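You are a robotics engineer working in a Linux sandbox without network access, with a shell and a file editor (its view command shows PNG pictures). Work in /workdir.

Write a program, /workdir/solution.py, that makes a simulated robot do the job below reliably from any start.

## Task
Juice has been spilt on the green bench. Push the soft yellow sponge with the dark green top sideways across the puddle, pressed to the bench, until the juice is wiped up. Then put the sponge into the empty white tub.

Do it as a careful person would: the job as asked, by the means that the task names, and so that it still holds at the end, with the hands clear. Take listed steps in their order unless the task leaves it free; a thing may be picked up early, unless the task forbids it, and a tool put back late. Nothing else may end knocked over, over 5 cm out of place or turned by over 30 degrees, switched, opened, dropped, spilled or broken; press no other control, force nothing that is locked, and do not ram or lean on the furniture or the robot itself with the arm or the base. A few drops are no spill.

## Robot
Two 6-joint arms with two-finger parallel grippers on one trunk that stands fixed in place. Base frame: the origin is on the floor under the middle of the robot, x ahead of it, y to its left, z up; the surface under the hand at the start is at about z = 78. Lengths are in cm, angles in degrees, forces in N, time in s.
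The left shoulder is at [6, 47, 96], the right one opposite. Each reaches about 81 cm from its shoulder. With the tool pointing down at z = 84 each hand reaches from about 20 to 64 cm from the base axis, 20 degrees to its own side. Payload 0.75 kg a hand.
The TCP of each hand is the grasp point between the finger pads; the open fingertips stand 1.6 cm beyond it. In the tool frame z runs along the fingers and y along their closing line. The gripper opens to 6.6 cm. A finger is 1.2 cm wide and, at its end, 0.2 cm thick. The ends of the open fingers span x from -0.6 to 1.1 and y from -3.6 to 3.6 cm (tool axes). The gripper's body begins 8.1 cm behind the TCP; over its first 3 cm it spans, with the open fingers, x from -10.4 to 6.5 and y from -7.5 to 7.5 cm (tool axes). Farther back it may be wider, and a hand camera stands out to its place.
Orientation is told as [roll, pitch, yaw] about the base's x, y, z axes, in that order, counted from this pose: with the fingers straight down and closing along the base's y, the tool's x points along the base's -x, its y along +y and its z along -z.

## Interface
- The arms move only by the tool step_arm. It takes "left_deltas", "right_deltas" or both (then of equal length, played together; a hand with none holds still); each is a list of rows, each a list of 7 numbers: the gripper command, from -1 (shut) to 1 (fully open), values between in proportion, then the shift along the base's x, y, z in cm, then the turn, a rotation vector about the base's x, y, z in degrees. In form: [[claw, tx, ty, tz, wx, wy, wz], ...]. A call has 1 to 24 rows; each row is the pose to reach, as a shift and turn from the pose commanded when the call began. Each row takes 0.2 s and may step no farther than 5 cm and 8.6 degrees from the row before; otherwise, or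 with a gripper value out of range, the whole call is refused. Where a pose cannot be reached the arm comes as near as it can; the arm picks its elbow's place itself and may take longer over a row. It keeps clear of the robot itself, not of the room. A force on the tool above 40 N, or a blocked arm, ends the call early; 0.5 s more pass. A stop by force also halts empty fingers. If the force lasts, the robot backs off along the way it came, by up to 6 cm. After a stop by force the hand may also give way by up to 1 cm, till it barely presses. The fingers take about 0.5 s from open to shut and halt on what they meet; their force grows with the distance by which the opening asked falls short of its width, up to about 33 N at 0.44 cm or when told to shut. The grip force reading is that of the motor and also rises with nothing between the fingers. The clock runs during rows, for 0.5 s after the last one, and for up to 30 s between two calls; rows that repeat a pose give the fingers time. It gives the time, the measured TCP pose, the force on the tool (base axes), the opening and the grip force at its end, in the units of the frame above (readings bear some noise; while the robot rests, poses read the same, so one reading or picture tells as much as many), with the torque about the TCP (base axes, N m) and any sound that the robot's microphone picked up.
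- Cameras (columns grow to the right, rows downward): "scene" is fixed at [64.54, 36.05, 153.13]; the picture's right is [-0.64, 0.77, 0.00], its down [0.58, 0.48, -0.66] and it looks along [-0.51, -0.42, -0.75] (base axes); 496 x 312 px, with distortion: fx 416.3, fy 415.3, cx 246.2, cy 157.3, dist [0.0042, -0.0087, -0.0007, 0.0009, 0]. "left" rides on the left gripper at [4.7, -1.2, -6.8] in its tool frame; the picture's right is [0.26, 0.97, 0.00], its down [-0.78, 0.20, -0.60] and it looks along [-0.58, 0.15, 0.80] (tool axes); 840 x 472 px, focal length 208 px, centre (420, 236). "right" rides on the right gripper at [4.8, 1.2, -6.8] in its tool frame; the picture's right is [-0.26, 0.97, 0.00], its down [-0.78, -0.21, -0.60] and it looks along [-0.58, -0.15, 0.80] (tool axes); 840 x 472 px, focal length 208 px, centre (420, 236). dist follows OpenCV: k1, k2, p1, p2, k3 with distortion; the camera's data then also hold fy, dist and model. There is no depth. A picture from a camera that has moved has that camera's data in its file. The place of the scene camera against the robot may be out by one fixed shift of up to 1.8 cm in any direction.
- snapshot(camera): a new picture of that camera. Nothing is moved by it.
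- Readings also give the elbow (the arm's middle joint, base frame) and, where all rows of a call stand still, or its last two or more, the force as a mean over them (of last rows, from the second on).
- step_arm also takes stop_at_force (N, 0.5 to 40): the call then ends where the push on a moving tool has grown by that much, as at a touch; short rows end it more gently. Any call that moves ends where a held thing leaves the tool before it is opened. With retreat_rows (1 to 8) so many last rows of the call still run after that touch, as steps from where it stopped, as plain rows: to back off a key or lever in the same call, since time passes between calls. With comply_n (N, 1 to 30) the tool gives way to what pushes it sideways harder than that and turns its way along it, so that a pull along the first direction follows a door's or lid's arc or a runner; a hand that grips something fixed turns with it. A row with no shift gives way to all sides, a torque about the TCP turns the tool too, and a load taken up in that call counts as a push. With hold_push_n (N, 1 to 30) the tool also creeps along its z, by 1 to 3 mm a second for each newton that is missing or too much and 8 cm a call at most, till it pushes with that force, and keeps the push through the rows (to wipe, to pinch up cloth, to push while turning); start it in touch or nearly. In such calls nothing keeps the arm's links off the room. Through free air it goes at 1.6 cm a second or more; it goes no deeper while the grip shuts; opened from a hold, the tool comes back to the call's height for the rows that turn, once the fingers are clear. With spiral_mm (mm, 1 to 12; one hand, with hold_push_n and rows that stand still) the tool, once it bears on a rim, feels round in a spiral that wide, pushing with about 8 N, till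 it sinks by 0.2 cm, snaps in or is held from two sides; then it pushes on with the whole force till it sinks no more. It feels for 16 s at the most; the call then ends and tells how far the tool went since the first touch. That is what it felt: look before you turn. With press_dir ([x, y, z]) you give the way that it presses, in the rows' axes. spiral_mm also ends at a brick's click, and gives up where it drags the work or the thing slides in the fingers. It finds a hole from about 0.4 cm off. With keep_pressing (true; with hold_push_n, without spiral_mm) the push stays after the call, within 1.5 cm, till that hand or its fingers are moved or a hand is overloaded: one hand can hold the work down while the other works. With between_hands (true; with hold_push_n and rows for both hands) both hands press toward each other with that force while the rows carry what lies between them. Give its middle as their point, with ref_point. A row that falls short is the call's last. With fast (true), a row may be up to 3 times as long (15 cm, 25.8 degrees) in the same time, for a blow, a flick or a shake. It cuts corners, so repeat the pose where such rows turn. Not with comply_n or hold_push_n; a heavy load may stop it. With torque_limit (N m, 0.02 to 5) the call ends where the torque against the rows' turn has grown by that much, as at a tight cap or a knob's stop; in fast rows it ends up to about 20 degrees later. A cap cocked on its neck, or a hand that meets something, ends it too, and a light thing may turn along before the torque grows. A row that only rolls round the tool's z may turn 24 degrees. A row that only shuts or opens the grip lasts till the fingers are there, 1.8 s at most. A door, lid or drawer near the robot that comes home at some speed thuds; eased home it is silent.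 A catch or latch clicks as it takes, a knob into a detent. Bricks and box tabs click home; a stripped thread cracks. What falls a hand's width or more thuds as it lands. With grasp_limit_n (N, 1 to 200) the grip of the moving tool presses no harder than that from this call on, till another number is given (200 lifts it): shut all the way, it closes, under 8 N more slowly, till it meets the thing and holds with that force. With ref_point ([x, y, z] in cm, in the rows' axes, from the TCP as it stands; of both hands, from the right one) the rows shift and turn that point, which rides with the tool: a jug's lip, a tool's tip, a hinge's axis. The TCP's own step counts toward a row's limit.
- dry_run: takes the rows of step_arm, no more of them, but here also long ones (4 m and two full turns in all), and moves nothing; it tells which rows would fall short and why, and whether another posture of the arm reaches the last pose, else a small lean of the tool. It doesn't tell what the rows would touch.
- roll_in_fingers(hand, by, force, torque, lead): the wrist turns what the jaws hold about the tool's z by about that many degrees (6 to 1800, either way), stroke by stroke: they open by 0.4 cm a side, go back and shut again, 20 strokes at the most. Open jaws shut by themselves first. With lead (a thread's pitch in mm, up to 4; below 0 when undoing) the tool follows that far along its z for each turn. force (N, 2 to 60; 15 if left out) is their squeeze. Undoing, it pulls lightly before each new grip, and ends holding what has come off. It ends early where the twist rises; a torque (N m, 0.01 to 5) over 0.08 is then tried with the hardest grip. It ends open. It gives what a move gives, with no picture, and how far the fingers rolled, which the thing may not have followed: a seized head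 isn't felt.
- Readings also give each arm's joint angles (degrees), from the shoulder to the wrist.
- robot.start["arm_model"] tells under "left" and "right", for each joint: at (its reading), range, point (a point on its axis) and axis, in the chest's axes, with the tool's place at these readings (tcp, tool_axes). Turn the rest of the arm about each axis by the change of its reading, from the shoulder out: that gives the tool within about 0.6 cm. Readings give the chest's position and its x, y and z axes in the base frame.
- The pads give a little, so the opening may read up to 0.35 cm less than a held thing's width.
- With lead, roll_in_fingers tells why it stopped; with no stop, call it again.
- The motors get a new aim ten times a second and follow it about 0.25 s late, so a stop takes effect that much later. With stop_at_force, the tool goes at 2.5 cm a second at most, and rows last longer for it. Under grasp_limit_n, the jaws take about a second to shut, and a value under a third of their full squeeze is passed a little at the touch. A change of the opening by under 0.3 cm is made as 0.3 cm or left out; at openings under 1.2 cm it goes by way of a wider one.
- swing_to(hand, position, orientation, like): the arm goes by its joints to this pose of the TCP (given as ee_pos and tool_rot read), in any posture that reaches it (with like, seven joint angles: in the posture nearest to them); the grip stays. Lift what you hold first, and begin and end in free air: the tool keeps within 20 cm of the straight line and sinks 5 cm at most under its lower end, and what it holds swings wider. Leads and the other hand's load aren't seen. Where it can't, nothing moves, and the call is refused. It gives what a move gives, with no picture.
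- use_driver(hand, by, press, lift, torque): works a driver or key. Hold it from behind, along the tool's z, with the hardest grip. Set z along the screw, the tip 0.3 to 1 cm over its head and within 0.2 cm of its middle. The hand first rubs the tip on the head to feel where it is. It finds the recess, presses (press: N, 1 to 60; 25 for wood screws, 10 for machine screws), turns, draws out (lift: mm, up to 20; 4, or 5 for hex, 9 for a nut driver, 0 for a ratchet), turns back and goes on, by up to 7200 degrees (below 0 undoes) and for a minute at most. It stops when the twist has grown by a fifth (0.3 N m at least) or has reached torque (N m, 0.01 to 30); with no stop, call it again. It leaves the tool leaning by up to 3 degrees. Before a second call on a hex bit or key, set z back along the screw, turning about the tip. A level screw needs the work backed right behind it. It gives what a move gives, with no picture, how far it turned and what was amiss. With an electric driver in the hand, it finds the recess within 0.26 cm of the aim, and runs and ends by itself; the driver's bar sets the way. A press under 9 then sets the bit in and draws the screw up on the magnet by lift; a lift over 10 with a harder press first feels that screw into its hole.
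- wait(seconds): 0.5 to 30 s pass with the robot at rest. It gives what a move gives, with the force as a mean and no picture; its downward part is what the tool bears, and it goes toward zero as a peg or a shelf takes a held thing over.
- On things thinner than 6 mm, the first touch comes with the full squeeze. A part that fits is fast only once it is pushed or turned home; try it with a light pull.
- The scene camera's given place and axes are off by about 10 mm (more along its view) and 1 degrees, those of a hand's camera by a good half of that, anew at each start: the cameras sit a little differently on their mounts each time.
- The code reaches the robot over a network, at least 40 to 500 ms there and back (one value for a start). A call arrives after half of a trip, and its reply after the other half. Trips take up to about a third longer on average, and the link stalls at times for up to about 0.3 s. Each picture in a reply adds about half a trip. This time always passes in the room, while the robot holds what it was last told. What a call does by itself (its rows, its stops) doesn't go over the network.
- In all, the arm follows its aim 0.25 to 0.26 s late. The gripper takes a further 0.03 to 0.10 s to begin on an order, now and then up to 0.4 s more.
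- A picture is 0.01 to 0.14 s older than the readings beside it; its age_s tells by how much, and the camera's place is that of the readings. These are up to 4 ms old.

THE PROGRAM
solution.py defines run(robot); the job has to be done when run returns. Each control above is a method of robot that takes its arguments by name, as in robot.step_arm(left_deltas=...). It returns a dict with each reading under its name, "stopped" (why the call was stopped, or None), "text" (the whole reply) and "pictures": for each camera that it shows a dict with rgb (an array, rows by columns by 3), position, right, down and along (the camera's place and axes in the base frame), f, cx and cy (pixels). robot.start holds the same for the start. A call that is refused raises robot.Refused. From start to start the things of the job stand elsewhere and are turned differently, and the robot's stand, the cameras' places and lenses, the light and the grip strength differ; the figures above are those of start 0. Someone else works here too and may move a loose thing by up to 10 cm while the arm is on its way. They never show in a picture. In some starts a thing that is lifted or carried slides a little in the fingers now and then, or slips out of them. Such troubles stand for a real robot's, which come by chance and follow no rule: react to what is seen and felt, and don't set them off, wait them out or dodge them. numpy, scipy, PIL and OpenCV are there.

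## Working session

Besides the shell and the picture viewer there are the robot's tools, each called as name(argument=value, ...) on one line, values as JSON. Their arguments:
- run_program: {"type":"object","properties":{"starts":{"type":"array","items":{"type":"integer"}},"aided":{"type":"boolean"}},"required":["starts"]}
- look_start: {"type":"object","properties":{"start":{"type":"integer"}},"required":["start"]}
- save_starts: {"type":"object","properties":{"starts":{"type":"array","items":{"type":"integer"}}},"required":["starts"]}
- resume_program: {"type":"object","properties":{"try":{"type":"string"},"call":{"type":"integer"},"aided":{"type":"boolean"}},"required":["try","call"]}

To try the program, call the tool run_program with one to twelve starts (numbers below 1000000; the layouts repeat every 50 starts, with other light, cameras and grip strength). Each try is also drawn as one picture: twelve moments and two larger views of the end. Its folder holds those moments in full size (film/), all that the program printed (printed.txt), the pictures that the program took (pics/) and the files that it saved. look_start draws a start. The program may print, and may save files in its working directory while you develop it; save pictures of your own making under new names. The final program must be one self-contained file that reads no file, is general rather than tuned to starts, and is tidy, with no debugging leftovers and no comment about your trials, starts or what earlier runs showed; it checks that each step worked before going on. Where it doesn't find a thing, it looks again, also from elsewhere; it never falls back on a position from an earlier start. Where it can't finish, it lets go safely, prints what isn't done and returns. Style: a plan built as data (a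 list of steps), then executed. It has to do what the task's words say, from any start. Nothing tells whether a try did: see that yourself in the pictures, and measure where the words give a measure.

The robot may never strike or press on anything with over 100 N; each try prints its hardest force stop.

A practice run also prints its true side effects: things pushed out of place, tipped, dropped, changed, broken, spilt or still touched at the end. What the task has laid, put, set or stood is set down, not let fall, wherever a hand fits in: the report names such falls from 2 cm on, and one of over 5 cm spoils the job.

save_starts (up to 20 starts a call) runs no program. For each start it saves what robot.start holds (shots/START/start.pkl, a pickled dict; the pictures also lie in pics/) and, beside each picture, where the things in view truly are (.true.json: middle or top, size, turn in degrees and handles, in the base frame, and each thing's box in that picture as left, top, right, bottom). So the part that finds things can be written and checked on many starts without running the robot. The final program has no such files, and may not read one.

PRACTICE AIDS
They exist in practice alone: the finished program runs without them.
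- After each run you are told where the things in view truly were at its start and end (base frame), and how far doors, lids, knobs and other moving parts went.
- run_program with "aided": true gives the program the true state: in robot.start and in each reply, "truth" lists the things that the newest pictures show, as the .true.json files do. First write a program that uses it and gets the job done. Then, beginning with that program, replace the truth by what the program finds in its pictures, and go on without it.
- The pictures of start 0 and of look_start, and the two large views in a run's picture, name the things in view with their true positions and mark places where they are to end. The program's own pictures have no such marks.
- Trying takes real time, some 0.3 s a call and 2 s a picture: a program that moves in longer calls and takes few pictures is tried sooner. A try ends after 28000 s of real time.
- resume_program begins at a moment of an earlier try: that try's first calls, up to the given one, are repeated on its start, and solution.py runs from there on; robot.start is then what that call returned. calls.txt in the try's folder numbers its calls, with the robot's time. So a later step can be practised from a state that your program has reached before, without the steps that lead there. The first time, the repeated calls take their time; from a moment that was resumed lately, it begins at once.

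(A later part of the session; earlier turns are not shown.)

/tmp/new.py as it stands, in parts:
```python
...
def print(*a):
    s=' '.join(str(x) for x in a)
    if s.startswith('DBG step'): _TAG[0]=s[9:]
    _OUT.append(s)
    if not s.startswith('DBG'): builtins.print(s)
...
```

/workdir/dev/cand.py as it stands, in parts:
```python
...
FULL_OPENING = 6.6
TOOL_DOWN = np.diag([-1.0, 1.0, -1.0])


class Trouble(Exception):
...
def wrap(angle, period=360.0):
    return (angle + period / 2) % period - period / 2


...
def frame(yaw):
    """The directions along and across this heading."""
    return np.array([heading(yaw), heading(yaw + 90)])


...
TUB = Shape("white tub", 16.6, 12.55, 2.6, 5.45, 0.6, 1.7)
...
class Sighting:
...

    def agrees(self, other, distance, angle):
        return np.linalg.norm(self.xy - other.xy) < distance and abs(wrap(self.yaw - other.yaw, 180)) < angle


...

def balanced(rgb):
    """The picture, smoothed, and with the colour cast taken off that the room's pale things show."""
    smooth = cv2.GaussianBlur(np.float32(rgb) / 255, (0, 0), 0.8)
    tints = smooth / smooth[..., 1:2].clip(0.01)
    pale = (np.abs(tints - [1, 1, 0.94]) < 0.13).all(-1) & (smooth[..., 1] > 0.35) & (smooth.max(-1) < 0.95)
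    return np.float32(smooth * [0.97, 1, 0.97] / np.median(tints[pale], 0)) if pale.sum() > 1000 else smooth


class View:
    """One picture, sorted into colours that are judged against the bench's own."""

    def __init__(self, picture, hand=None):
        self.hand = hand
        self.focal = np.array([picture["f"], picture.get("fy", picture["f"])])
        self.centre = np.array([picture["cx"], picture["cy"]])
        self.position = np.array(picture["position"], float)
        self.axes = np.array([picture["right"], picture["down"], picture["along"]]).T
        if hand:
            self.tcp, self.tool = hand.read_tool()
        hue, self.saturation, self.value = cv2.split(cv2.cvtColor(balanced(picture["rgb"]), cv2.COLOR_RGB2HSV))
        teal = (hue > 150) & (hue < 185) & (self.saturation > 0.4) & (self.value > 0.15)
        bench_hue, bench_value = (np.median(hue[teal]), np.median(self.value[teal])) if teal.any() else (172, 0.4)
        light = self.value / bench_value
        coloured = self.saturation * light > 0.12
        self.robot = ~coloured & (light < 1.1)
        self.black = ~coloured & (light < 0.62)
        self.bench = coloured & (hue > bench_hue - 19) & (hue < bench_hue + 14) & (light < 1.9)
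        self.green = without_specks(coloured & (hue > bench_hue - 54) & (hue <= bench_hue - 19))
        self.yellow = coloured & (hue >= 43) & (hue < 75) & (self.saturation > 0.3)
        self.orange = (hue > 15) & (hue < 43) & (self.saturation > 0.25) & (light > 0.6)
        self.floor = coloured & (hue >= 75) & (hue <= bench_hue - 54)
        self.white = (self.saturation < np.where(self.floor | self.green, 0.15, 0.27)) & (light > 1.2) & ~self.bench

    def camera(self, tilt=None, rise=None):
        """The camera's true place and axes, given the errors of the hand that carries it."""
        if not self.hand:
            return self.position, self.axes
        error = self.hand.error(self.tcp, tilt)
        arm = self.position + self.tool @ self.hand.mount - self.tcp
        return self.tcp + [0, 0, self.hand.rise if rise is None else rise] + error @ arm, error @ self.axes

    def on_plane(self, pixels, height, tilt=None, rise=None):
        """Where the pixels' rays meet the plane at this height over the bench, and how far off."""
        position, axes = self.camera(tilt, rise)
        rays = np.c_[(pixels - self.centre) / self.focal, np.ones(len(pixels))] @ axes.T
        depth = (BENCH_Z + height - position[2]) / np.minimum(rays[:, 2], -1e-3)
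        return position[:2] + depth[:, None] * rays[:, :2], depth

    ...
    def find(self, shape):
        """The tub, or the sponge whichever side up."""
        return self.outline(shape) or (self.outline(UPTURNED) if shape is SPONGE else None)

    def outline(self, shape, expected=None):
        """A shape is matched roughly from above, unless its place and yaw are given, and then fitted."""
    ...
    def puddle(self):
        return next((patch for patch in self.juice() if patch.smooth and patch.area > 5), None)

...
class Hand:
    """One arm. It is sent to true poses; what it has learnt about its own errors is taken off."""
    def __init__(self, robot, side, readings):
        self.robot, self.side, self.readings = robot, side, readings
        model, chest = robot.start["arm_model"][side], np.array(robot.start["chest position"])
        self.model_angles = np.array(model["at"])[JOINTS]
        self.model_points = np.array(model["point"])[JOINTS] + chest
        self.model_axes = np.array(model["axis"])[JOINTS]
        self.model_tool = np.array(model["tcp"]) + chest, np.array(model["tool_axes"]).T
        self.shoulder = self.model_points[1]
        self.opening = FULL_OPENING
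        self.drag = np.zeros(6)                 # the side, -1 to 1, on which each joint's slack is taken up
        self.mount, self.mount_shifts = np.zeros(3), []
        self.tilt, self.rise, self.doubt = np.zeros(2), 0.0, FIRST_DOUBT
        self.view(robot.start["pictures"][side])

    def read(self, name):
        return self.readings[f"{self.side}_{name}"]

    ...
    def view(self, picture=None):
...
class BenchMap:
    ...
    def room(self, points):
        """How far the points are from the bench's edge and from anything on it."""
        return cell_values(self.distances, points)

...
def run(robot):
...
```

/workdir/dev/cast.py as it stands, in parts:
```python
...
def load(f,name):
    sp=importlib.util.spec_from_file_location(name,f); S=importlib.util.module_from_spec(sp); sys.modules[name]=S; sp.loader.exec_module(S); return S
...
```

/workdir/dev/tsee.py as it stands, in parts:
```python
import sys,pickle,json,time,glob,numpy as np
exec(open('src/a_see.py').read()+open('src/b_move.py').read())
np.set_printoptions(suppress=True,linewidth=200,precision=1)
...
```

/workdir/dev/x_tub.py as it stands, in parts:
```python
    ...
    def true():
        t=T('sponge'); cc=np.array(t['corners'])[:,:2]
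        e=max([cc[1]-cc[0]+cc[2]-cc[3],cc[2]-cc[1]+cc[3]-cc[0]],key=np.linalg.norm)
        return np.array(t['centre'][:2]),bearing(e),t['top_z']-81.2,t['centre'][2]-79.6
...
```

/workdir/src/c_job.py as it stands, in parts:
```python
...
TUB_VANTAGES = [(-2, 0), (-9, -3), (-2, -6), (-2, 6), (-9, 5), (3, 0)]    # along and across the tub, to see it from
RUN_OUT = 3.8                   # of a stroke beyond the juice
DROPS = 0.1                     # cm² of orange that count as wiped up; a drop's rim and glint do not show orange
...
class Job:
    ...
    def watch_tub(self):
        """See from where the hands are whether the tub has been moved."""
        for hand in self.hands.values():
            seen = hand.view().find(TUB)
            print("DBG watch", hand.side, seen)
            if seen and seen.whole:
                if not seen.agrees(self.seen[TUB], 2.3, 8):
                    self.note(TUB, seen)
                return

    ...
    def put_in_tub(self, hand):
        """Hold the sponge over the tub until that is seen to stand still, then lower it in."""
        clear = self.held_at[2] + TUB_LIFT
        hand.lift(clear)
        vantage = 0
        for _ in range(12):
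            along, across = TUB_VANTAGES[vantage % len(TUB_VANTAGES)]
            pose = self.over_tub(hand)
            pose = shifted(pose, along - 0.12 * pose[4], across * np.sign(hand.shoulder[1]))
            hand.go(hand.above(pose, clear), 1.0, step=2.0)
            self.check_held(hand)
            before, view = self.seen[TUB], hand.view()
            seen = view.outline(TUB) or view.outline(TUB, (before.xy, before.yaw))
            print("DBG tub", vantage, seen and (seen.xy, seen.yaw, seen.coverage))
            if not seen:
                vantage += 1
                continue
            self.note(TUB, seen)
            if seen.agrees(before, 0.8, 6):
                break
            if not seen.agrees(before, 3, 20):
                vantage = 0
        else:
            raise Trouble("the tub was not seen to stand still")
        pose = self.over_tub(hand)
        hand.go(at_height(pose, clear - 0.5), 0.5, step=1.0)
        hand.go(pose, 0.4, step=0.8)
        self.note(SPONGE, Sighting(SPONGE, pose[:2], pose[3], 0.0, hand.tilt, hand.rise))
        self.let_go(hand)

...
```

```bash
cd /workdir; cat > dev/castset.py <<'E'
import cv2,numpy as np,json,pickle,glob,os
out=[]
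for d in sorted(glob.glob('shots/*'),key=lambda s:int(s.split('/')[1])):
    st=pickle.load(open(d+'/start.pkl','rb')); n=int(d.split('/')[1])
    for cam,p in st['pictures'].items():
        T=json.load(open(f'{d}/pics/000_{cam}.true.json'))['things']
        sm=cv2.GaussianBlur(np.float32(p['rgb'])/255,(0,0),0.8)
        hsv=cv2.cvtColor(sm,cv2.COLOR_RGB2HSV)
        r=dict(n=n,cam=cam)
        teal=(hsv[...,0]>140)&(hsv[...,0]<200)&(hsv[...,1]>0.45)&(hsv[...,2]>0.15)
        r['bench']=np.median(sm[teal],0)
        for t in T:
            if 'box' not in t: continue
            l,tp,rt,b=t['box']; box=sm[tp:b+1,l:rt+1].reshape(-1,3)
            if len(box)<200: continue
            if t['name']=='spare tub':
                mn=box.min(1); k=(mn>np.percentile(mn,70))&(box.max(1)<0.97)
                if k.sum()>30 and np.median(mn[k])>0.3: r['tub']=np.median(box[k],0)
        out.append(r)
pickle.dump(out,open('dev/castset.pkl','wb'))
print(set(t['name'] for t in T))
E
python3 dev/castset.py; cat > dev/castplot.py <<'E'
import pickle,numpy as np,cv2
np.set_printoptions(suppress=True,linewidth=220,precision=3)
D=pickle.load(open('dev/castset.pkl','rb'))
X=[d for d in D if 'tub' in d]
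T=np.array([d['tub']/d['tub'][1] for d in X]); B=np.array([d['bench']/d['bench'][1] for d in X])
print(len(D),len(X)); q=[0,1,5,25,50,75,95,99,100]
print('tub R',np.percentile(T[:,0],q)); print('tub B',np.percentile(T[:,2],q))
print('ben R',np.percentile(B[:,0],q)); print('ben B',np.percentile(B[:,2],q))
print('ratio R',np.percentile(B[:,0]/T[:,0],q)); print('ratio B',np.percentile(B[:,2]/T[:,2],q))
print('bench G',np.percentile([d['bench'][1] for d in X],q)); print('tub/bench',np.percentile([d['tub'][1]/d['bench'][1] for d in X],q))
im=np.full((700,1400,3),255,np.uint8)
for d,t,b in zip(X,T,B):
    c={'left':(255,0,0),'right':(0,0,255),'scene':(0,150,0)}[d['cam']]
    cv2.circle(im,(int(350+(t[0]-1)*1000),int(350-(t[2]-1)*1000)),3,c,-1)
    cv2.circle(im,(int(1050+(t[2]-1)*1000),int(350-(b[2]-0.9)*1000)),3,c,-1)
    if d['n']==309: print(d,t,b)
cv2.rectangle(im,(220,350+60-130),(480,350+60+130),(0,0,0)); cv2.imwrite('dev/m0.png',im)
E
python3 dev/castplot.py
```

```text
{'hinge lug', 'sponge', 'white paper scrap', 'rubber stamp', 'turquoise parts tub', 'spare tub'}
540 531
tub R [0.842 0.934 0.953 0.986 1.003 1.019 1.047 1.067 1.278]
tub B [0.794 0.895 0.916 0.94  0.958 0.978 1.007 1.02  1.044]
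ben R [0.259 0.283 0.329 0.376 0.392 0.409 0.463 0.485 0.498]
ben B [0.73  0.836 0.851 0.877 0.896 0.921 0.957 0.984 1.015]
ratio R [0.261 0.281 0.325 0.377 0.39  0.404 0.468 0.494 0.504]
ratio B [0.865 0.904 0.917 0.93  0.937 0.946 0.96  0.973 0.996]
bench G [0.304 0.342 0.372 0.408 0.434 0.468 0.518 0.55  0.601]
tub/bench [1.419 1.509 1.649 1.814 1.946 2.038 2.15  2.226 2.327]
{'n': 309, 'cam': 'scene', 'bench': array([0.194, 0.423, 0.393], dtype=float32), 'tub': array([0.802, 0.815, 0.782], dtype=float32)} [0.984 1.    0.958] [0.458 1.    0.929]
{'n': 309, 'cam': 'right', 'bench': array([0.157, 0.388, 0.346], dtype=float32), 'tub': array([0.821, 0.809, 0.774], dtype=float32)} [1.015 1.    0.957] [0.405 1.    0.893]
{'n': 309, 'cam': 'left', 'bench': array([0.159, 0.479, 0.486], dtype=float32), 'tub': array([0.796, 0.945, 0.964], dtype=float32)} [0.842 1.    1.019] [0.332 1.    1.015]
```

View /workdir/dev/m0.png

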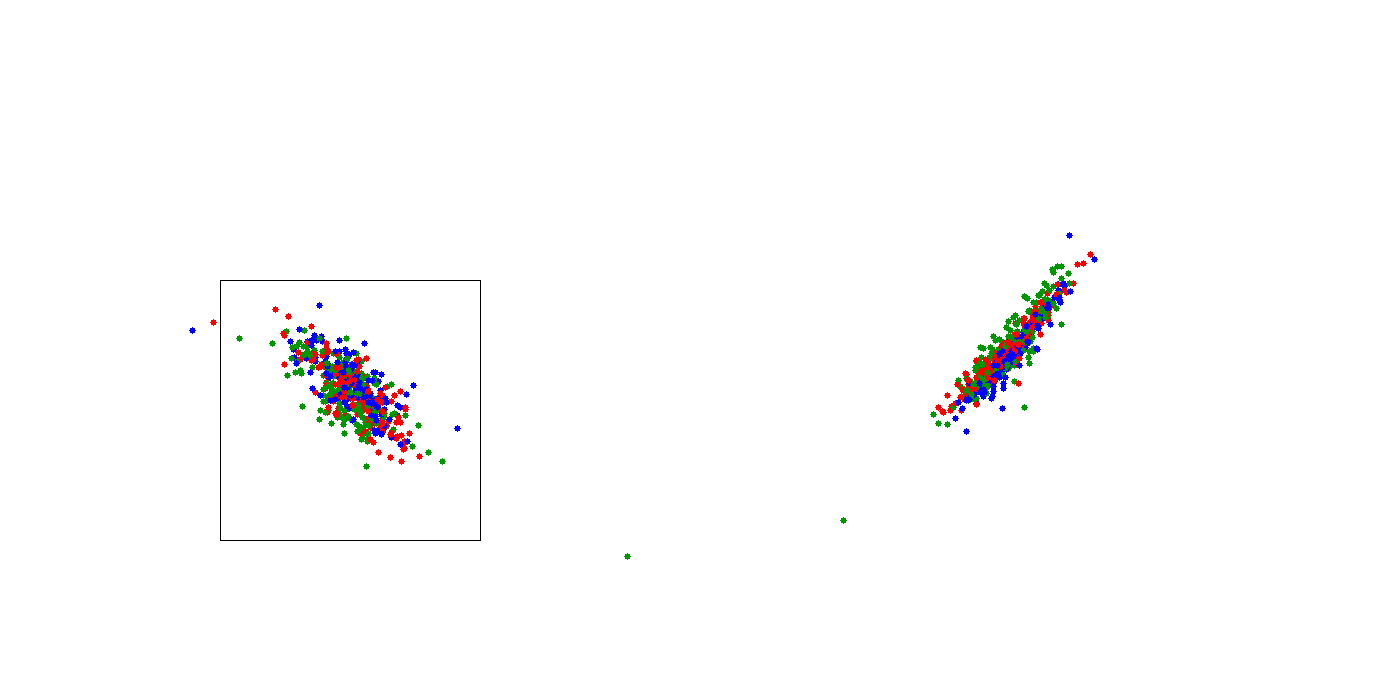

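```bash
cd /workdir; cat > dev/cast2.py <<'E'
import pickle,numpy as np,cv2,glob,json
from PIL import Image
np.set_printoptions(suppress=True,linewidth=220,precision=3)
D=pickle.load(open('dev/castset.pkl','rb'))
def cast(rgb,pc=98):
    sm=cv2.GaussianBlur(np.float32(rgb)/255,(0,0),0.8).reshape(-1,3)
    sm=sm[sm.max(1)<0.97]; mn=sm.min(1); b=sm[mn>np.percentile(mn,pc)]
    return np.median(b/b[:,1:2],0)
E=[]
for d in D:
    rgb=np.array(Image.open(f"shots/{d['n']}/pics/000_{d['cam']}.png").convert('RGB'))
    d['c']={pc:cast(rgb,pc) for pc in (95,97,98,99)}
for cam in ('left','right','scene'):
  for pc in (95,97,98,99):
    e=np.array([d['c'][pc]/(d['tub']/d['tub'][1]) for d in D if 'tub' in d and d['cam']==cam])
    print(cam,pc,np.percentile(e[:,0],[0,2,25,50,75,98,100]),np.percentile(e[:,2],[0,2,25,50,75,98,100]))
X=sorted(D,key=lambda d:-np.abs(d['c'][98]-[1,1,0.96]).max())[:8]
ims=[]
for d in X:
    print(d['n'],d['cam'],d['c'][98],d.get('tub'),d['bench'])
    ims.append(cv2.resize(cv2.imread(f"shots/{d['n']}/pics/000_{d['cam']}.png"),(420,236),interpolation=cv2.INTER_AREA))
cv2.imwrite('dev/m0.png',np.vstack([np.hstack(ims[:4]),np.hstack(ims[4:])]))
for f in sorted(glob.glob('runs/041_start309/pics/0[0-3]*_left.png')): print(f[-12:],cast(np.array(Image.open(f).convert('RGB'))))
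E
python3 dev/cast2.py
```

```text
left 95 [0.971 0.984 0.993 0.997 0.999 1.019 1.051] [0.944 0.97  0.99  0.995 0.999 1.01  1.046]
left 97 [0.977 0.99  0.996 0.999 1.001 1.017 1.051] [0.95  0.974 0.996 1.    1.005 1.023 1.049]
left 98 [0.979 0.987 0.995 0.999 1.001 1.016 1.044] [0.953 0.978 1.    1.003 1.008 1.051 1.057]
left 99 [0.977 0.982 0.991 0.997 1.    1.009 1.03 ] [0.979 0.993 1.004 1.009 1.03  1.062 1.065]
right 95 [0.977 0.981 0.987 0.99  0.993 1.001 1.049] [0.945 0.981 0.992 0.998 1.002 1.009 1.016]
right 97 [0.981 0.983 0.989 0.993 0.998 1.004 1.05 ] [0.947 0.989 1.    1.006 1.012 1.054 1.073]
right 98 [0.979 0.982 0.989 0.994 0.999 1.005 1.051] [0.949 0.993 1.004 1.012 1.044 1.071 1.079]
right 99 [0.973 0.977 0.988 0.994 1.    1.007 1.052] [0.952 1.    1.012 1.032 1.055 1.079 1.083]
scene 95 [0.967 0.971 0.983 0.992 0.997 1.018 1.036] [0.913 0.959 0.983 0.993 1.007 1.072 1.079]
scene 97 [0.97  0.973 0.988 0.995 1.001 1.018 1.038] [0.917 0.965 0.992 1.004 1.047 1.075 1.082]
scene 98 [0.971 0.975 0.99  0.997 1.002 1.014 1.06 ] [0.93  0.976 0.999 1.016 1.053 1.077 1.087]
scene 99 [0.866 0.976 0.99  0.997 1.003 1.014 1.031] [0.96  0.988 1.005 1.042 1.059 1.078 1.096]
1107 scene [1.282 1.    0.802] [0.858 0.671 0.533] [0.167 0.373 0.272]
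309 left [0.825 1.    1.072] [0.796 0.945 0.964] [0.159 0.479 0.486]
1134 right [0.855 1.    1.034] [0.717 0.83  0.853] [0.164 0.468 0.462]
1017 scene [0.874 1.    1.02 ] [0.672 0.756 0.765] [0.199 0.452 0.445]
1098 scene [0.953 1.    1.076] [0.694 0.727 0.741] [0.117 0.343 0.331]
1014 left [1.108 1.    0.923] [0.936 0.846 0.779] [0.18  0.425 0.363]
1050 scene [0.955 1.    1.057] [0.658 0.688 0.69 ] [0.168 0.384 0.375]
5 scene [1.097 1.    0.9  ] [0.665 0.608 0.54 ] [0.107 0.31  0.256]
000_left.png [0.825 1.    1.072]
006_left.png [0.825 1.    1.08 ]
009_left.png [0.826 1.    1.084]
012_left.png [0.826 1.    1.079]
015_left.png [0.827 1.    1.079]
018_left.png [0.825 1.    1.072]
021_left.png [0.827 1.    1.134]
023_left.png [0.825 1.    1.076]
026_left.png [0.814 1.    1.074]
028_left.png [0.816 1.    1.085]
035_left.png [0.815 1.    1.109]
038_left.png [0.825 1.    1.068]
```

View /workdir/dev/m0.png

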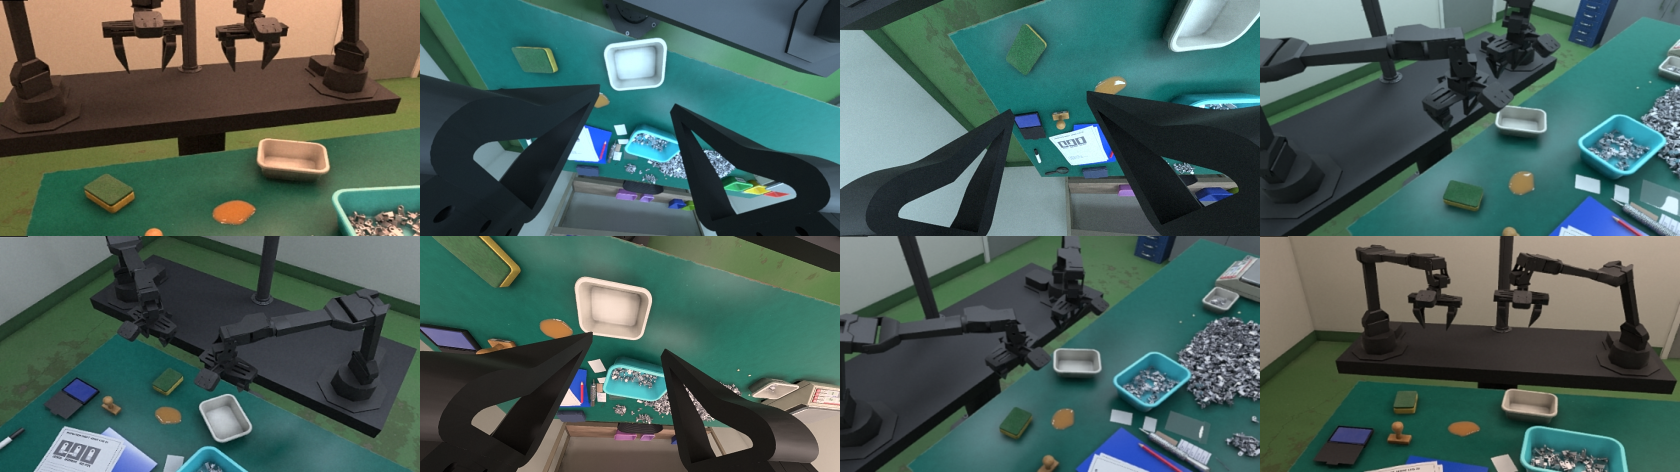

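```bash
cd /workdir; python3 - <<'E'
import re
s=open('src/a_see.py').read()
old=s[s.index('def balanced(rgb):'):s.index('class View:')]
new='''def smoothed(rgb):
    return cv2.GaussianBlur(np.float32(rgb) / 255, (0, 0), 0.8)


def colour_cast(rgb):
    """The tint that a camera gives to white, told by the palest things in a wide view of the room."""
    colours = smoothed(rgb).reshape(-1, 3)
    colours = colours[colours.max(1) < 0.97]
    palest = colours[colours.min(1) >= np.percentile(colours.min(1), 95)]
    return np.median(palest / palest[:, 1:2], 0)


def balanced(rgb, cast):
    """The picture, smoothed, and with the camera's cast taken off as the pale things in view show it."""
    smooth = smoothed(rgb)
    tints = smooth / smooth[..., 1:2].clip(0.01)
    pale = (np.abs(tints / cast - 1) < 0.13).all(-1) & (smooth[..., 1] > 0.35) & (smooth.max(-1) < 0.95)
    return np.float32(smooth * [0.97, 1, 0.97] / (np.median(tints[pale], 0) if pale.sum() > 1000 else cast))


'''
s=s.replace(old,new)
s=s.replace('''        hue, self.saturation, self.value = cv2.split(cv2.cvtColor(balanced(picture["rgb"]), cv2.COLOR_RGB2HSV))
''','''        colours = balanced(picture["rgb"], hand.cast if hand else colour_cast(picture["rgb"]))
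        hue, self.saturation, self.value = cv2.split(cv2.cvtColor(colours, cv2.COLOR_RGB2HSV))
''')
open('src/a_see.py','w').write(s)
s=open('src/b_move.py').read()
s=s.replace('''        self.view(robot.start["pictures"][side])
''','''        self.cast = colour_cast(robot.start["pictures"][side]["rgb"])
        self.view(robot.start["pictures"][side])
''')
open('src/b_move.py','w').write(s)
E
python3 dev/build.py; cp solution.py dev/cand.py; cat > dev/cast3.py <<'E'
import sys,cv2,numpy as np,pickle,glob,json,importlib.util
from multiprocessing import Pool
np.set_printoptions(suppress=True,linewidth=220,precision=3); cv2.setNumThreads(1)
def load(f,name):
    sp=importlib.util.spec_from_file_location(name,f); S=importlib.util.module_from_spec(sp); sys.modules[name]=S; sp.loader.exec_module(S); return S
S=load('/workdir/dev/cand.py','t')
def one(d):
    st=pickle.load(open(d+'/start.pkl','rb')); out=[]
    for cam,p in st['pictures'].items():
        T=json.load(open(f'{d}/pics/000_{cam}.true.json'))['things']
        cast=S.colour_cast(p['rgb']); sm=S.smoothed(p['rgb']); b=S.balanced(p['rgb'],cast)
        fine=np.median((sm/b.clip(1e-3))[::9,::9].reshape(-1,3),0)*[0.97,1,0.97]
        v=S.View(p); pud=v.puddle(); r=dict(n=d,cam=cam,cast=cast,fine=fine,pud=pud is not None)
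        hsv=cv2.cvtColor(b,cv2.COLOR_RGB2HSV); hsv2=cv2.cvtColor(np.float32(sm/cast*[0.985,1,0.975]),cv2.COLOR_RGB2HSV)
        yy,xx=np.nonzero((hsv[...,0]>10)&(hsv[...,0]<60)&(hsv[...,1]>0.4)&(hsv[...,2]>0.25))
        P,_=v.on_plane(np.c_[xx,yy],0.1)
        if pud:
            k=np.linalg.norm(P-pud.xy,axis=1)<2
            if k.sum()>20: r['hue']=np.median(hsv[yy[k],xx[k],0]),np.median(hsv2[yy[k],xx[k],0])
        for t in T:
            if t['name']=='sponge' and 'box' in t:
                l,tp,rt,bt=t['box']; m=np.zeros(v.green.shape,bool); m[tp:bt+1,l:rt+1]=True
                g=m&(hsv[...,0]>90)&(hsv[...,0]<160)&(hsv[...,1]>0.2); y=m&(hsv[...,0]>30)&(hsv[...,0]<80)&(hsv[...,1]>0.4)
                teal=(hsv[...,0]>150)&(hsv[...,0]<185)&(hsv[...,1]>0.4)&(hsv[...,2]>0.15)
                if g.sum()>200: r['green']=[np.median(h[g,0])-np.median(h[teal,0]) for h in (hsv,hsv2)]
                if y.sum()>60: r['yel']=[np.median(h[y,0]) for h in (hsv,hsv2)]
                r['bench']=[np.median(h[teal,0]) for h in (hsv,hsv2)]
        out.append(r)
    return out
if __name__=='__main__':
    R=sum(Pool(2).map(one,sorted(glob.glob('shots/*'))),[]); q=[0,1,5,25,50,75,95,99,100]
    for cam in ('left','right','scene'):
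        X=[r for r in R if r['cam']==cam]; print(cam,'puddle',sum(r['pud'] for r in X),len(X))
        f=np.array([r['fine']/r['cast'] for r in X]); print(' fine R',np.percentile(f[:,0],q),'\n fine B',np.percentile(f[:,2],q))
        for k in ('hue','green','yel','bench'):
            a=np.array([r[k] for r in X if k in r]); print(' ',k,len(a),np.percentile(a[:,0],q).round(1),np.percentile(a[:,1],q).round(1))
E
time python3 dev/cast3.py
```

```text
1152 lines
left puddle 123 180
 fine R [0.982 0.986 0.991 0.996 0.999 1.002 1.006 1.009 1.012] 
 fine B [0.965 0.968 0.976 0.989 0.996 1.003 1.032 1.051 1.058]
  hue 122 [32.6 32.8 33.2 33.6 33.9 34.2 34.5 34.9 35. ] [31.8 32.  32.3 32.6 33.  33.3 33.6 33.8 33.8]
  green 174 [-37.6 -36.7 -36.3 -35.5 -34.8 -34.2 -33.3 -32.8 -32. ] [-38.9 -38.2 -37.3 -36.5 -35.9 -35.1 -34.2 -33.6 -33.2]
  yel 176 [53.  53.7 53.9 54.4 54.7 55.2 55.8 56.7 57. ] [52.1 52.1 52.4 52.8 53.1 53.8 54.6 55.4 55.7]
  bench 176 [167.1 167.7 169.3 171.  171.7 172.2 172.7 173.  173. ] [168.2 168.6 169.8 171.2 171.7 172.4 173.  173.5 173.9]
right puddle 161 180
 fine R [0.98  0.984 0.988 0.994 0.997 0.998 1.001 1.002 1.003] 
 fine B [0.967 0.975 0.979 0.987 0.99  0.992 0.995 0.996 0.996]
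  hue 161 [32.  32.2 32.4 32.8 33.  33.2 33.5 33.7 33.9] [31.7 31.7 31.8 32.2 32.4 32.7 33.1 33.4 33.9]
  green 180 [-37.3 -37.1 -36.9 -36.4 -36.1 -35.9 -35.4 -35.1 -34.9] [-38.1 -37.9 -37.5 -37.1 -36.8 -36.4 -35.7 -35.4 -35.4]
  yel 70 [52.9 53.1 53.2 53.9 54.7 55.7 56.7 58.5 61.2] [51.7 51.7 52.1 52.8 53.6 54.3 55.1 56.9 59.5]
  bench 180 [171.8 172.  172.1 172.4 172.7 173.  173.5 173.8 174.1] [169.5 170.4 171.  171.7 172.2 172.6 173.1 173.7 173.9]
scene puddle 180 180
 fine R [0.973 0.978 0.984 0.992 0.996 0.999 1.007 1.017 1.026] 
 fine B [0.919 0.921 0.93  0.986 0.993 0.999 1.054 1.069 1.076]
  hue 180 [30.8 30.8 31.3 31.8 32.2 32.6 34.  34.6 35.1] [29.6 30.3 30.7 31.2 31.8 32.3 33.1 33.8 33.8]
  green 180 [-38.4 -37.7 -37.3 -36.7 -36.3 -35.7 -35.  -34.2 -33.9] [-41.2 -40.2 -38.6 -37.7 -37.1 -36.5 -35.6 -34.9 -34.8]
  yel 164 [53.2 53.7 54.8 56.5 58.  59.8 63.6 66.3 67.1] [52.2 53.1 53.6 55.4 56.7 58.2 61.5 64.9 65.8]
  bench 180 [165.6 165.9 167.  172.  172.7 173.3 173.9 174.1 174.2] [163.8 164.4 166.2 171.3 172.4 173.2 174.1 174.4 174.6]
real	0m52.321s
user	1m37.232s
sys	0m2.891s
```

```bash
cd /workdir; cat > dev/cast4.py <<'E'
import sys,cv2,numpy as np,pickle,glob,json,importlib.util
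from PIL import Image
from multiprocessing import Pool
np.set_printoptions(suppress=True,linewidth=220,precision=3); cv2.setNumThreads(1)
def load(f,name):
    sp=importlib.util.spec_from_file_location(name,f); S=importlib.util.module_from_spec(sp); sys.modules[name]=S; sp.loader.exec_module(S); return S
S=load('/workdir/dev/cand.py','t')
def one(d):
    out=[]
    for cam in ('left','right'):
        fs=sorted(glob.glob(f'{d}/pics/*_{cam}.png'))[:40]; rd=lambda f:np.array(Image.open(f).convert('RGB'))
        cast=S.colour_cast(rd(fs[0]))
        for f in fs[1:]:
            sm=S.smoothed(rd(f)); t=sm/sm[...,1:2].clip(0.01); pale=(np.abs(t/cast-1)<0.13).all(-1)&(sm[...,1]>0.35)&(sm.max(-1)<0.95)
            out.append((f,pale.sum(),np.median(t[pale],0)/cast if pale.sum()>1000 else np.ones(3)))
    return out
if __name__=='__main__':
    R=sum(Pool(2).map(one,sorted(glob.glob('runs/039_*')+glob.glob('runs/041_*'))),[]); q=[0,1,5,25,50,75,95,99,100]
    f=np.array([r[2] for r in R]); print(len(R),np.percentile([r[1] for r in R],q)); print(np.percentile(f[:,0],q)); print(np.percentile(f[:,2],q))
    for r in sorted(R,key=lambda r:-np.abs(r[2]-1).max())[:10]: print(r)
E
time python3 dev/cast4.py
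```

```text
717 [  7803.    14217.36  22879.2   47222.    62573.    74168.    88975.4  106939.68 124581.  ]
[0.98  0.984 0.988 0.996 1.    1.005 1.009 1.012 1.015]
[0.964 0.972 0.983 0.991 0.996 1.003 1.05  1.062 1.08 ]
('runs/039_start244/pics/124_left.png', np.int64(124581), array([0.985, 1.   , 1.08 ], dtype=float32))
('runs/039_start247/pics/021_right.png', np.int64(88251), array([1.006, 1.   , 1.07 ], dtype=float32))
('runs/039_start247/pics/003_right.png', np.int64(75328), array([1.006, 1.   , 1.069], dtype=float32))
('runs/039_start247/pics/015_right.png', np.int64(91294), array([1.007, 1.   , 1.068], dtype=float32))
('runs/039_start247/pics/016_right.png', np.int64(91500), array([1.007, 1.   , 1.068], dtype=float32))
('runs/041_start301/pics/015_right.png', np.int64(79975), array([1.002, 1.   , 1.066], dtype=float32))
('runs/041_start301/pics/014_right.png', np.int64(80967), array([1.002, 1.   , 1.065], dtype=float32))
('runs/041_start303/pics/016_right.png', np.int64(82304), array([0.999, 1.   , 1.063], dtype=float32))
('runs/039_start241/pics/105_left.png', np.int64(75717), array([0.998, 1.   , 1.062], dtype=float32))
('runs/039_start241/pics/113_left.png', np.int64(84422), array([0.998, 1.   , 1.062], dtype=float32))
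real	0m21.742s
user	0m36.537s
sys	0m1.631s
```

```bash
cd /workdir; cat > dev/tubeval2.py <<'E'
import sys,cv2,numpy as np,pickle,importlib.util,glob,json
from PIL import Image
from multiprocessing import Pool
np.set_printoptions(suppress=True,linewidth=220,precision=2); cv2.setNumThreads(1)
def load(f,name):
    sp=importlib.util.spec_from_file_location(name,f); S=importlib.util.module_from_spec(sp); sys.modules[name]=S; sp.loader.exec_module(S); return S
O=load('/workdir/dev/keep/v7_clean.py','s'); S=load('/workdir/dev/cand.py','t')
D=pickle.load(open('/workdir/dev/tubset.pkl','rb'))
fine=S.balanced
def fixed(w): return lambda rgb,cast: np.float32(S.smoothed(rgb)*w/cast)
V=[('v7',O,None),('fine',S,fine)]+[(str(w),S,fixed(np.array(w))) for w in ([0.97,1,0.97],[1,1,0.97],[0.94,1,0.97],[0.97,1,1.02],[0.97,1,0.92])]
C={}
def cast(run,side):
    if (run,side) not in C: C[run,side]=S.colour_cast(np.array(Image.open(f"/workdir/runs/{run.split('/')[-1]}/pics/000_{side}.png").convert('RGB')))
    return C[run,side]
def one(i):
    d=D[i]; res=[]
    for name,M,bal in V:
        if bal: S.balanced=bal
        h=M.Hand.__new__(M.Hand); h.read_tool=lambda:d['tool']; h.mount,h.tilt,h.rise,h.shoulder=d['mount'],d['tilt'],d['rise'],d['shoulder']; h.doubt=M.LATER_DOUBT if d['inhand'] else M.FIRST_DOUBT
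        h.cast=cast(d['run'],d['side'])
        v=M.View(dict(d['pic'],rgb=cv2.imdecode(d['pic']['rgb'],1)),h); r=v.outline(M.TUB); res.append(r and np.r_[r.xy,r.yaw,r.coverage])
    return res
if __name__=='__main__':
    I=[i for i,d in enumerate(D) if d['inhand'] or i%3==0]; R=Pool(2).map(one,I)
    for ih in (True,False):
        X=[(D[i],r) for i,r in zip(I,R) if D[i]['inhand']==ih]; print('inhand',ih,len(X))
        for k,v in enumerate(V):
            ok=[(d,r[k]) for d,r in X if r[k] is not None]; e=np.array([np.linalg.norm(r[:2]-d['truth'][:2]) for d,r in ok if d['truth'] is not None])
            print('  ',v[0].ljust(18),'found',len(ok),'whole',sum(r[3]>0.55 for d,r in ok),'cover',np.percentile([r[3] for d,r in ok],[5,25,50,75]),'err',np.percentile(e,[50,90,97,100]))
E
time python3 dev/tubeval2.py
```

```text
inhand True 106
   v7                 found 79 whole 14 cover [0.39 0.42 0.47 0.53] err [0.43 0.7  0.82 1.38]
   fine               found 81 whole 14 cover [0.36 0.42 0.47 0.53] err [0.43 0.7  0.78 1.38]
   [0.97, 1, 0.97]    found 80 whole 12 cover [0.33 0.42 0.47 0.53] err [0.5  0.67 0.75 0.82]
   [1, 1, 0.97]       found 83 whole 12 cover [0.36 0.43 0.47 0.53] err [0.44 0.66 0.76 0.81]
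   [0.94, 1, 0.97]    found 75 whole 13 cover [0.36 0.42 0.47 0.53] err [0.5  0.71 0.87 0.92]
   [0.97, 1, 1.02]    found 75 whole 13 cover [0.35 0.42 0.47 0.53] err [0.43 0.68 0.79 1.16]
   [0.97, 1, 0.92]    found 85 whole 12 cover [0.36 0.42 0.47 0.53] err [0.42 0.66 0.72 0.8 ]
inhand False 276
   v7                 found 269 whole 250 cover [0.39 0.78 0.89 0.97] err [ 0.78  2.   47.55 49.28]
   fine               found 269 whole 250 cover [0.39 0.78 0.89 0.97] err [ 0.79  1.92 47.55 49.28]
   [0.97, 1, 0.97]    found 267 whole 250 cover [0.39 0.78 0.89 0.97] err [ 0.75  1.88 47.4  50.04]
   [1, 1, 0.97]       found 264 whole 248 cover [0.39 0.75 0.89 0.97] err [ 0.72  1.81 47.47 50.01]
   [0.94, 1, 0.97]    found 270 whole 250 cover [0.36 0.78 0.9  0.97] err [ 0.86  2.08 47.35 49.98]
   [0.97, 1, 1.02]    found 270 whole 250 cover [0.39 0.75 0.89 0.97] err [ 0.77  2.07 47.96 50.56]
   [0.97, 1, 0.92]    found 269 whole 244 cover [0.43 0.75 0.89 0.97] err [ 0.71  4.89 46.9  47.37]
real	3m55.186s
user	7m26.615s
sys	0m9.724s
```

```bash
cd /workdir; python3 - <<'E'
s=open('src/a_see.py').read()
old=s[s.index('def smoothed(rgb):'):s.index('class View:')]
new='''def smoothed(rgb):
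    return cv2.GaussianBlur(np.float32(rgb) / 255, (0, 0), 0.8)


def white_balance(rgb):
    """The gains that take a camera's colour cast off, told by the palest things in a wide view of the room."""
    colours = smoothed(rgb).reshape(-1, 3)
    colours = colours[colours.max(1) < 0.97]
    palest = colours[colours.min(1) >= np.percentile(colours.min(1), 95)]
    return np.float32(PALE_TINT / np.median(palest / palest[:, 1:2], 0))


'''
s=s.replace(old,new)
s=s.replace('''balanced(picture["rgb"], hand.cast if hand else colour_cast(picture["rgb"]))''','''smoothed(picture["rgb"]) * (hand.gains if hand else white_balance(picture["rgb"]))''')
s=s.replace('''TOOL_DOWN = np.diag([-1.0, 1.0, -1.0])
''','''TOOL_DOWN = np.diag([-1.0, 1.0, -1.0])
PALE_TINT = np.array([0.97, 1.0, 0.97])     # of white things that stand on the green bench
''')
open('src/a_see.py','w').write(s)
s=open('src/b_move.py').read()
s=s.replace('''self.cast = colour_cast(''','''self.gains = white_balance(''')
open('src/b_move.py','w').write(s)
E
python3 dev/build.py; cp solution.py dev/cand.py; cat > dev/cast5.py <<'E'
import sys,cv2,numpy as np,pickle,glob,json,importlib.util
from multiprocessing import Pool
np.set_printoptions(suppress=True,linewidth=220,precision=2); cv2.setNumThreads(1)
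def load(f,name):
    sp=importlib.util.spec_from_file_location(name,f); S=importlib.util.module_from_spec(sp); sys.modules[name]=S; sp.loader.exec_module(S); return S
M=[load('/workdir/dev/keep/v7_clean.py','s'),load('/workdir/dev/cand.py','t')]
def one(d):
    class R: start=pickle.load(open(d+'/start.pkl','rb'))
    out=[]
    T={}
    for cam in R.start['pictures']:
        for t in json.load(open(f'{d}/pics/000_{cam}.true.json'))['things']: T[t['name']]=t
    for S in M:
        H={s:S.Hand(R,s,dict(R.start)) for s in('left','right')}; r={}
        for cam,p in R.start['pictures'].items():
            v=S.View(p,H.get(cam))
            for nm,sh in (('sponge',S.SPONGE),('spare tub',S.TUB)):
                x=v.find(sh); r[cam,nm]=x and (np.linalg.norm(x.xy-T[nm]['centre'][:2]),x.coverage)
            x=v.puddle(); r[cam,'puddle']=x and x.xy
            if cam in H: r[cam,'mount']=H[cam].mount_shifts[0] if H[cam].mount_shifts else None
        out.append(r)
    return d,out
if __name__=='__main__':
    R=Pool(2).map(one,sorted(glob.glob('shots/*'))); pickle.dump(R,open('dev/cast5.pkl','wb'))
    for cam in ('left','right','scene'):
        for nm in ('sponge','spare tub','puddle','mount'):
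            if (cam,nm) not in R[0][1][0]: continue
            X=[[o[k][cam,nm] for d,o in R] for k in (0,1)]
            if nm in('puddle','mount'): print(cam,nm,[sum(x is not None for x in Y) for Y in X],'differ',[(d,a,b) for (d,_),a,b in zip(R,*X) if (a is None)!=(b is None) or (a is not None and np.linalg.norm(a-b)>0.3)])
            else: print(cam,nm,[(sum(x is not None and x[0]<8 for x in Y),sum(x is not None and x[0]>=8 for x in Y),sum(x is not None and x[0]>=8 and x[1]>0.55 for x in Y)) for Y in X],'lost',[d for (d,_),a,b in zip(R,*X) if a and a[0]<8 and not(b and b[0]<8)],'won',[d for (d,_),a,b in zip(R,*X) if b and b[0]<8 and not(a and a[0]<8)])
E
time python3 dev/cast5.py
```

```text
1145 lines
left sponge [(np.int64(163), np.int64(1), np.int64(1)), (np.int64(164), np.int64(1), np.int64(1))] lost [] won ['shots/1127']
left spare tub [(np.int64(179), np.int64(0), np.int64(0)), (np.int64(179), np.int64(0), np.int64(0))] lost [] won []
left puddle [124, 124] differ [('shots/309', array([44.53,  1.4 ]), array([45.34,  0.93]))]
left mount [177, 178] differ [('shots/309', None, array([-0.88, -0.45,  0.14]))]
right sponge [(np.int64(179), np.int64(0), np.int64(0)), (np.int64(179), np.int64(0), np.int64(0))] lost [] won []
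right spare tub [(np.int64(138), np.int64(14), np.int64(2)), (np.int64(134), np.int64(15), np.int64(2))] lost ['shots/1059', 'shots/1126', 'shots/1131', 'shots/19'] won []
right puddle [160, 160] differ []
right mount [177, 177] differ []
scene sponge [(np.int64(179), np.int64(1), np.int64(0)), (np.int64(180), np.int64(0), np.int64(0))] lost [] won ['shots/1107']
scene spare tub [(np.int64(178), np.int64(0), np.int64(0)), (np.int64(179), np.int64(0), np.int64(0))] lost [] won ['shots/1107']
scene puddle [180, 180] differ [('shots/1107', array([30.87, 16.16]), array([48.98, -4.37]))]
real	3m11.619s
user	5m59.275s
sys	0m3.818s
```

```bash
cd /workdir; cat > dev/cast6.py <<'E'
import sys,cv2,numpy as np,pickle,glob,json,importlib.util
sys.argv=['']; exec(open('dev/cast5.py').read().split('def one')[0]); S=M[1]
R=pickle.load(open('dev/cast5.pkl','rb')); ims=[]
L=[(o[1][k][1],d,k) for d,o in R for k in o[1] if k[1] in('sponge','spare tub') and o[1][k] and o[1][k][0]>=8]
for c,d,(cam,nm) in sorted(L,reverse=True)[:6]:
    class Rb: start=pickle.load(open(d+'/start.pkl','rb'))
    h=S.Hand(Rb,cam,dict(Rb.start)); p=Rb.start['pictures'][cam]; v=S.View(p,h); x=v.find(S.SPONGE if nm=='sponge' else S.TUB); print(d,cam,x)
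    pos,ax=v.camera(x.tilt,x.rise); im=p['rgb'][...,::-1].copy()
    P=np.array([[a*x.shape.length/2,b*x.shape.width/2] for a,b in((1,1),(1,-1),(-1,-1),(-1,1))])@S.frame(x.yaw)+x.xy
    l=(np.c_[P,np.full(4,78+x.shape.top)]-pos)@ax; cv2.polylines(im,[np.int32(v.centre+v.focal*l[:,:2]/l[:,2:])],True,(0,0,255),2)
    ims.append(cv2.resize(im,(560,315),interpolation=cv2.INTER_AREA))
cv2.imwrite('dev/m0.png',np.vstack([np.hstack(ims[:3]),np.hstack(ims[3:])]))
E
python3 dev/cast6.py
```

```text
shots/12 left Sighting(shape=Shape(name='sponge', length=9.4, width=6.4, corner=0.8, top=3.2, skirt=0.2, band=3.3), xy=array([ 43.99, -38.99]), yaw=np.float64(123.37496731535586), coverage=0.6388888888888888, tilt=array([ 5.49, -6.64]), rise=np.float64(-0.07642444868927306))
shots/1136 right Sighting(shape=Shape(name='white tub', length=16.6, width=12.55, corner=2.6, top=5.45, skirt=0.6, band=1.7), xy=array([27.8 ,  3.58]), yaw=np.float64(153.48215744272153), coverage=0.6111111111111112, tilt=array([0.68, 7.04]), rise=np.float64(-0.11696013669006482))
shots/1036 right Sighting(shape=Shape(name='white tub', length=16.6, width=12.55, corner=2.6, top=5.45, skirt=0.6, band=1.7), xy=array([31.61,  1.24]), yaw=np.float64(149.80488629668287), coverage=0.6111111111111112, tilt=array([3.37, 7.54]), rise=np.float64(-0.36526357734495846))
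shots/1055 right Sighting(shape=Shape(name='white tub', length=16.6, width=12.55, corner=2.6, top=5.45, skirt=0.6, band=1.7), xy=array([ 66.55, -25.22]), yaw=np.float64(21.8566406783928), coverage=0.4722222222222222, tilt=array([-9.95,  5.09]), rise=np.float64(-0.16684482271990428))
shots/309 right Sighting(shape=Shape(name='white tub', length=16.6, width=12.55, corner=2.6, top=5.45, skirt=0.6, band=1.7), xy=array([ 66.08, -21.1 ]), yaw=np.float64(18.837777619823232), coverage=0.4444444444444444, tilt=array([-7.6 ,  7.56]), rise=np.float64(-0.17614323772366622))
shots/1154 right Sighting(shape=Shape(name='white tub', length=16.6, width=12.55, corner=2.6, top=5.45, skirt=0.6, band=1.7), xy=array([ 65.75, -20.41]), yaw=np.float64(111.36261607961195), coverage=0.4444444444444444, tilt=array([-5.9 ,  6.06]), rise=np.float64(-0.08306701657443638))
```

View /workdir/dev/m0.png

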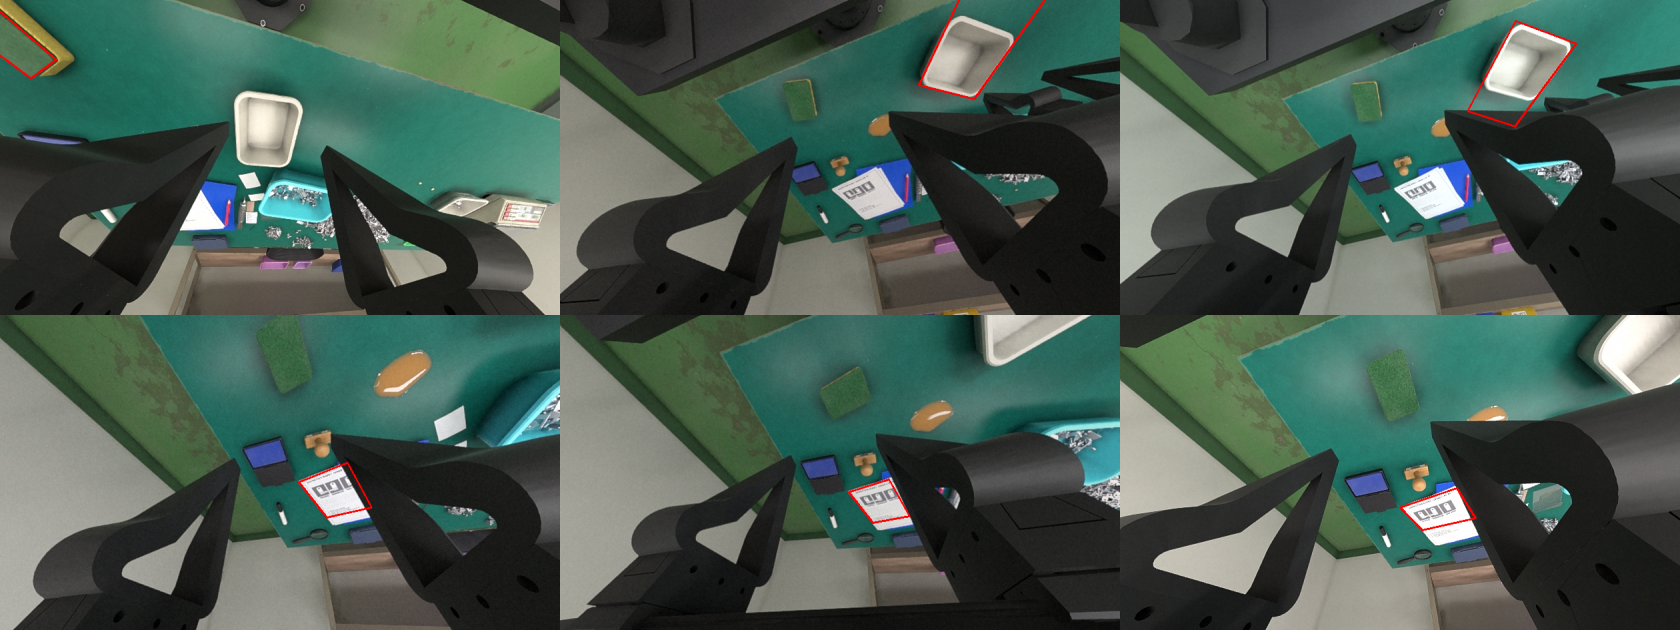

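```bash
cd /workdir; python3 - <<'E'
s=open('src/a_see.py').read()
s=s.replace('''    def agrees(self, other, distance, angle):
        return np.linalg.norm(self.xy - other.xy) < distance and abs(wrap(self.yaw - other.yaw, 180)) < angle
''','''    def agrees(self, other, distance, angle=90):
        return np.linalg.norm(self.xy - other.xy) <= distance and abs(wrap(self.yaw - other.yaw, 180)) <= angle
''')
open('src/a_see.py','w').write(s)
s=open('src/c_job.py').read()
s=s.replace('''            if seen and seen.whole:
                if not seen.agrees(self.seen[TUB], 2.3, 8):''','''            if seen and seen.whole and seen.agrees(self.seen[TUB], FARTHEST_MOVE):
                if not seen.agrees(self.seen[TUB], 2.3, 8):''')
s=s.replace('''            seen = view.outline(TUB) or view.outline(TUB, (before.xy, before.yaw))
''','''            sightings = (view.outline(TUB, expected) for expected in (None, (before.xy, before.yaw)))
            seen = next((each for each in sightings if each and each.agrees(before, FARTHEST_MOVE)), None)
''')
s=s.replace('''RUN_OUT = 3.8 ''','''FARTHEST_MOVE = 16.0            # of the tub between two looks; a white thing farther off is something else
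RUN_OUT = 3.8 ''')
open('src/c_job.py','w').write(s)
E
python3 dev/build.py; cp solution.py dev/cand.py; awk 'length>120' solution.py
cat > dev/cast7.py <<'E'
import sys,cv2,numpy as np,pickle,glob
np.set_printoptions(suppress=True,linewidth=220,precision=3)
R5=dict(pickle.load(open('dev/cast5.pkl','rb'))); X=[]
for d in sorted(glob.glob('shots/*')):
    for cam in ('left','right'):
        rgb=cv2.imread(f'{d}/pics/000_{cam}.png')[...,::-1]; f=np.float32(rgb)/255; sm=cv2.GaussianBlur(f,(0,0),1.5); hsv=cv2.cvtColor(sm,cv2.COLOR_RGB2HSV)
        teal=cv2.erode(np.uint8((hsv[...,0]>150)&(hsv[...,0]<195)&(hsv[...,1]>0.45)&(hsv[...,2]>0.15)),np.ones((9,9),np.uint8))>0
        g=cv2.GaussianBlur(f[...,1],(0,0),0.7); g2=cv2.GaussianBlur(f[...,1],(0,0),2.5); gr=lambda a:np.hypot(cv2.Sobel(a,-1,1,0),cv2.Sobel(a,-1,0,1))
        X.append((d[6:],cam,np.median(sm[teal][:,1]),np.median(np.abs(f-sm)[teal])*255,np.percentile(gr(g),99.5)/np.percentile(gr(g2),99.5),(f.max(-1)>0.99).mean()))
        if R5[d][1][cam,'mount'] is None: print('no mount',d,cam)
for k,nm in ((2,'bright'),(3,'grain'),(4,'sharp'),(5,'clip')):
    Y=sorted(X,key=lambda x:x[k]); print(nm,'median',round(float(Y[len(Y)//2][k]),3),[(x[0],x[1],round(float(x[k]),3)) for x in Y[:4]],[(x[0],x[1],round(float(x[k]),3)) for x in Y[-5:]])
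E
python3 dev/cast7.py
```

```text
1147 lines
no mount shots/1013 left
no mount shots/1047 right
no mount shots/1079 left
no mount shots/1110 right
no mount shots/1125 right
bright median 0.447 [('1145', 'left', 0.304), ('1033', 'left', 0.35), ('1091', 'left', 0.351), ('1063', 'right', 0.357)] [('1005', 'right', 0.566), ('1070', 'right', 0.567), ('1045', 'left', 0.576), ('1133', 'left', 0.607), ('1139', 'right', 0.607)]
grain median 0.862 [('1001', 'left', 0.477), ('1022', 'right', 0.48), ('1074', 'left', 0.482), ('1146', 'right', 0.485)] [('1045', 'right', 1.58), ('1108', 'right', 1.586), ('1086', 'right', 1.598), ('1137', 'right', 1.602), ('1135', 'right', 1.629)]
sharp median 2.237 [('1001', 'left', 1.84), ('8', 'right', 1.843), ('3', 'right', 1.849), ('1144', 'left', 1.878)] [('1110', 'left', 2.663), ('1017', 'left', 2.664), ('1002', 'left', 2.682), ('1003', 'right', 2.74), ('1089', 'left', 2.767)]
clip median 0.005 [('1', 'right', 0.0), ('1004', 'left', 0.0), ('1012', 'right', 0.0), ('1016', 'left', 0.0)] [('1133', 'left', 0.044), ('1045', 'left', 0.045), ('13', 'right', 0.046), ('14', 'right', 0.046), ('1059', 'left', 0.05)]
```

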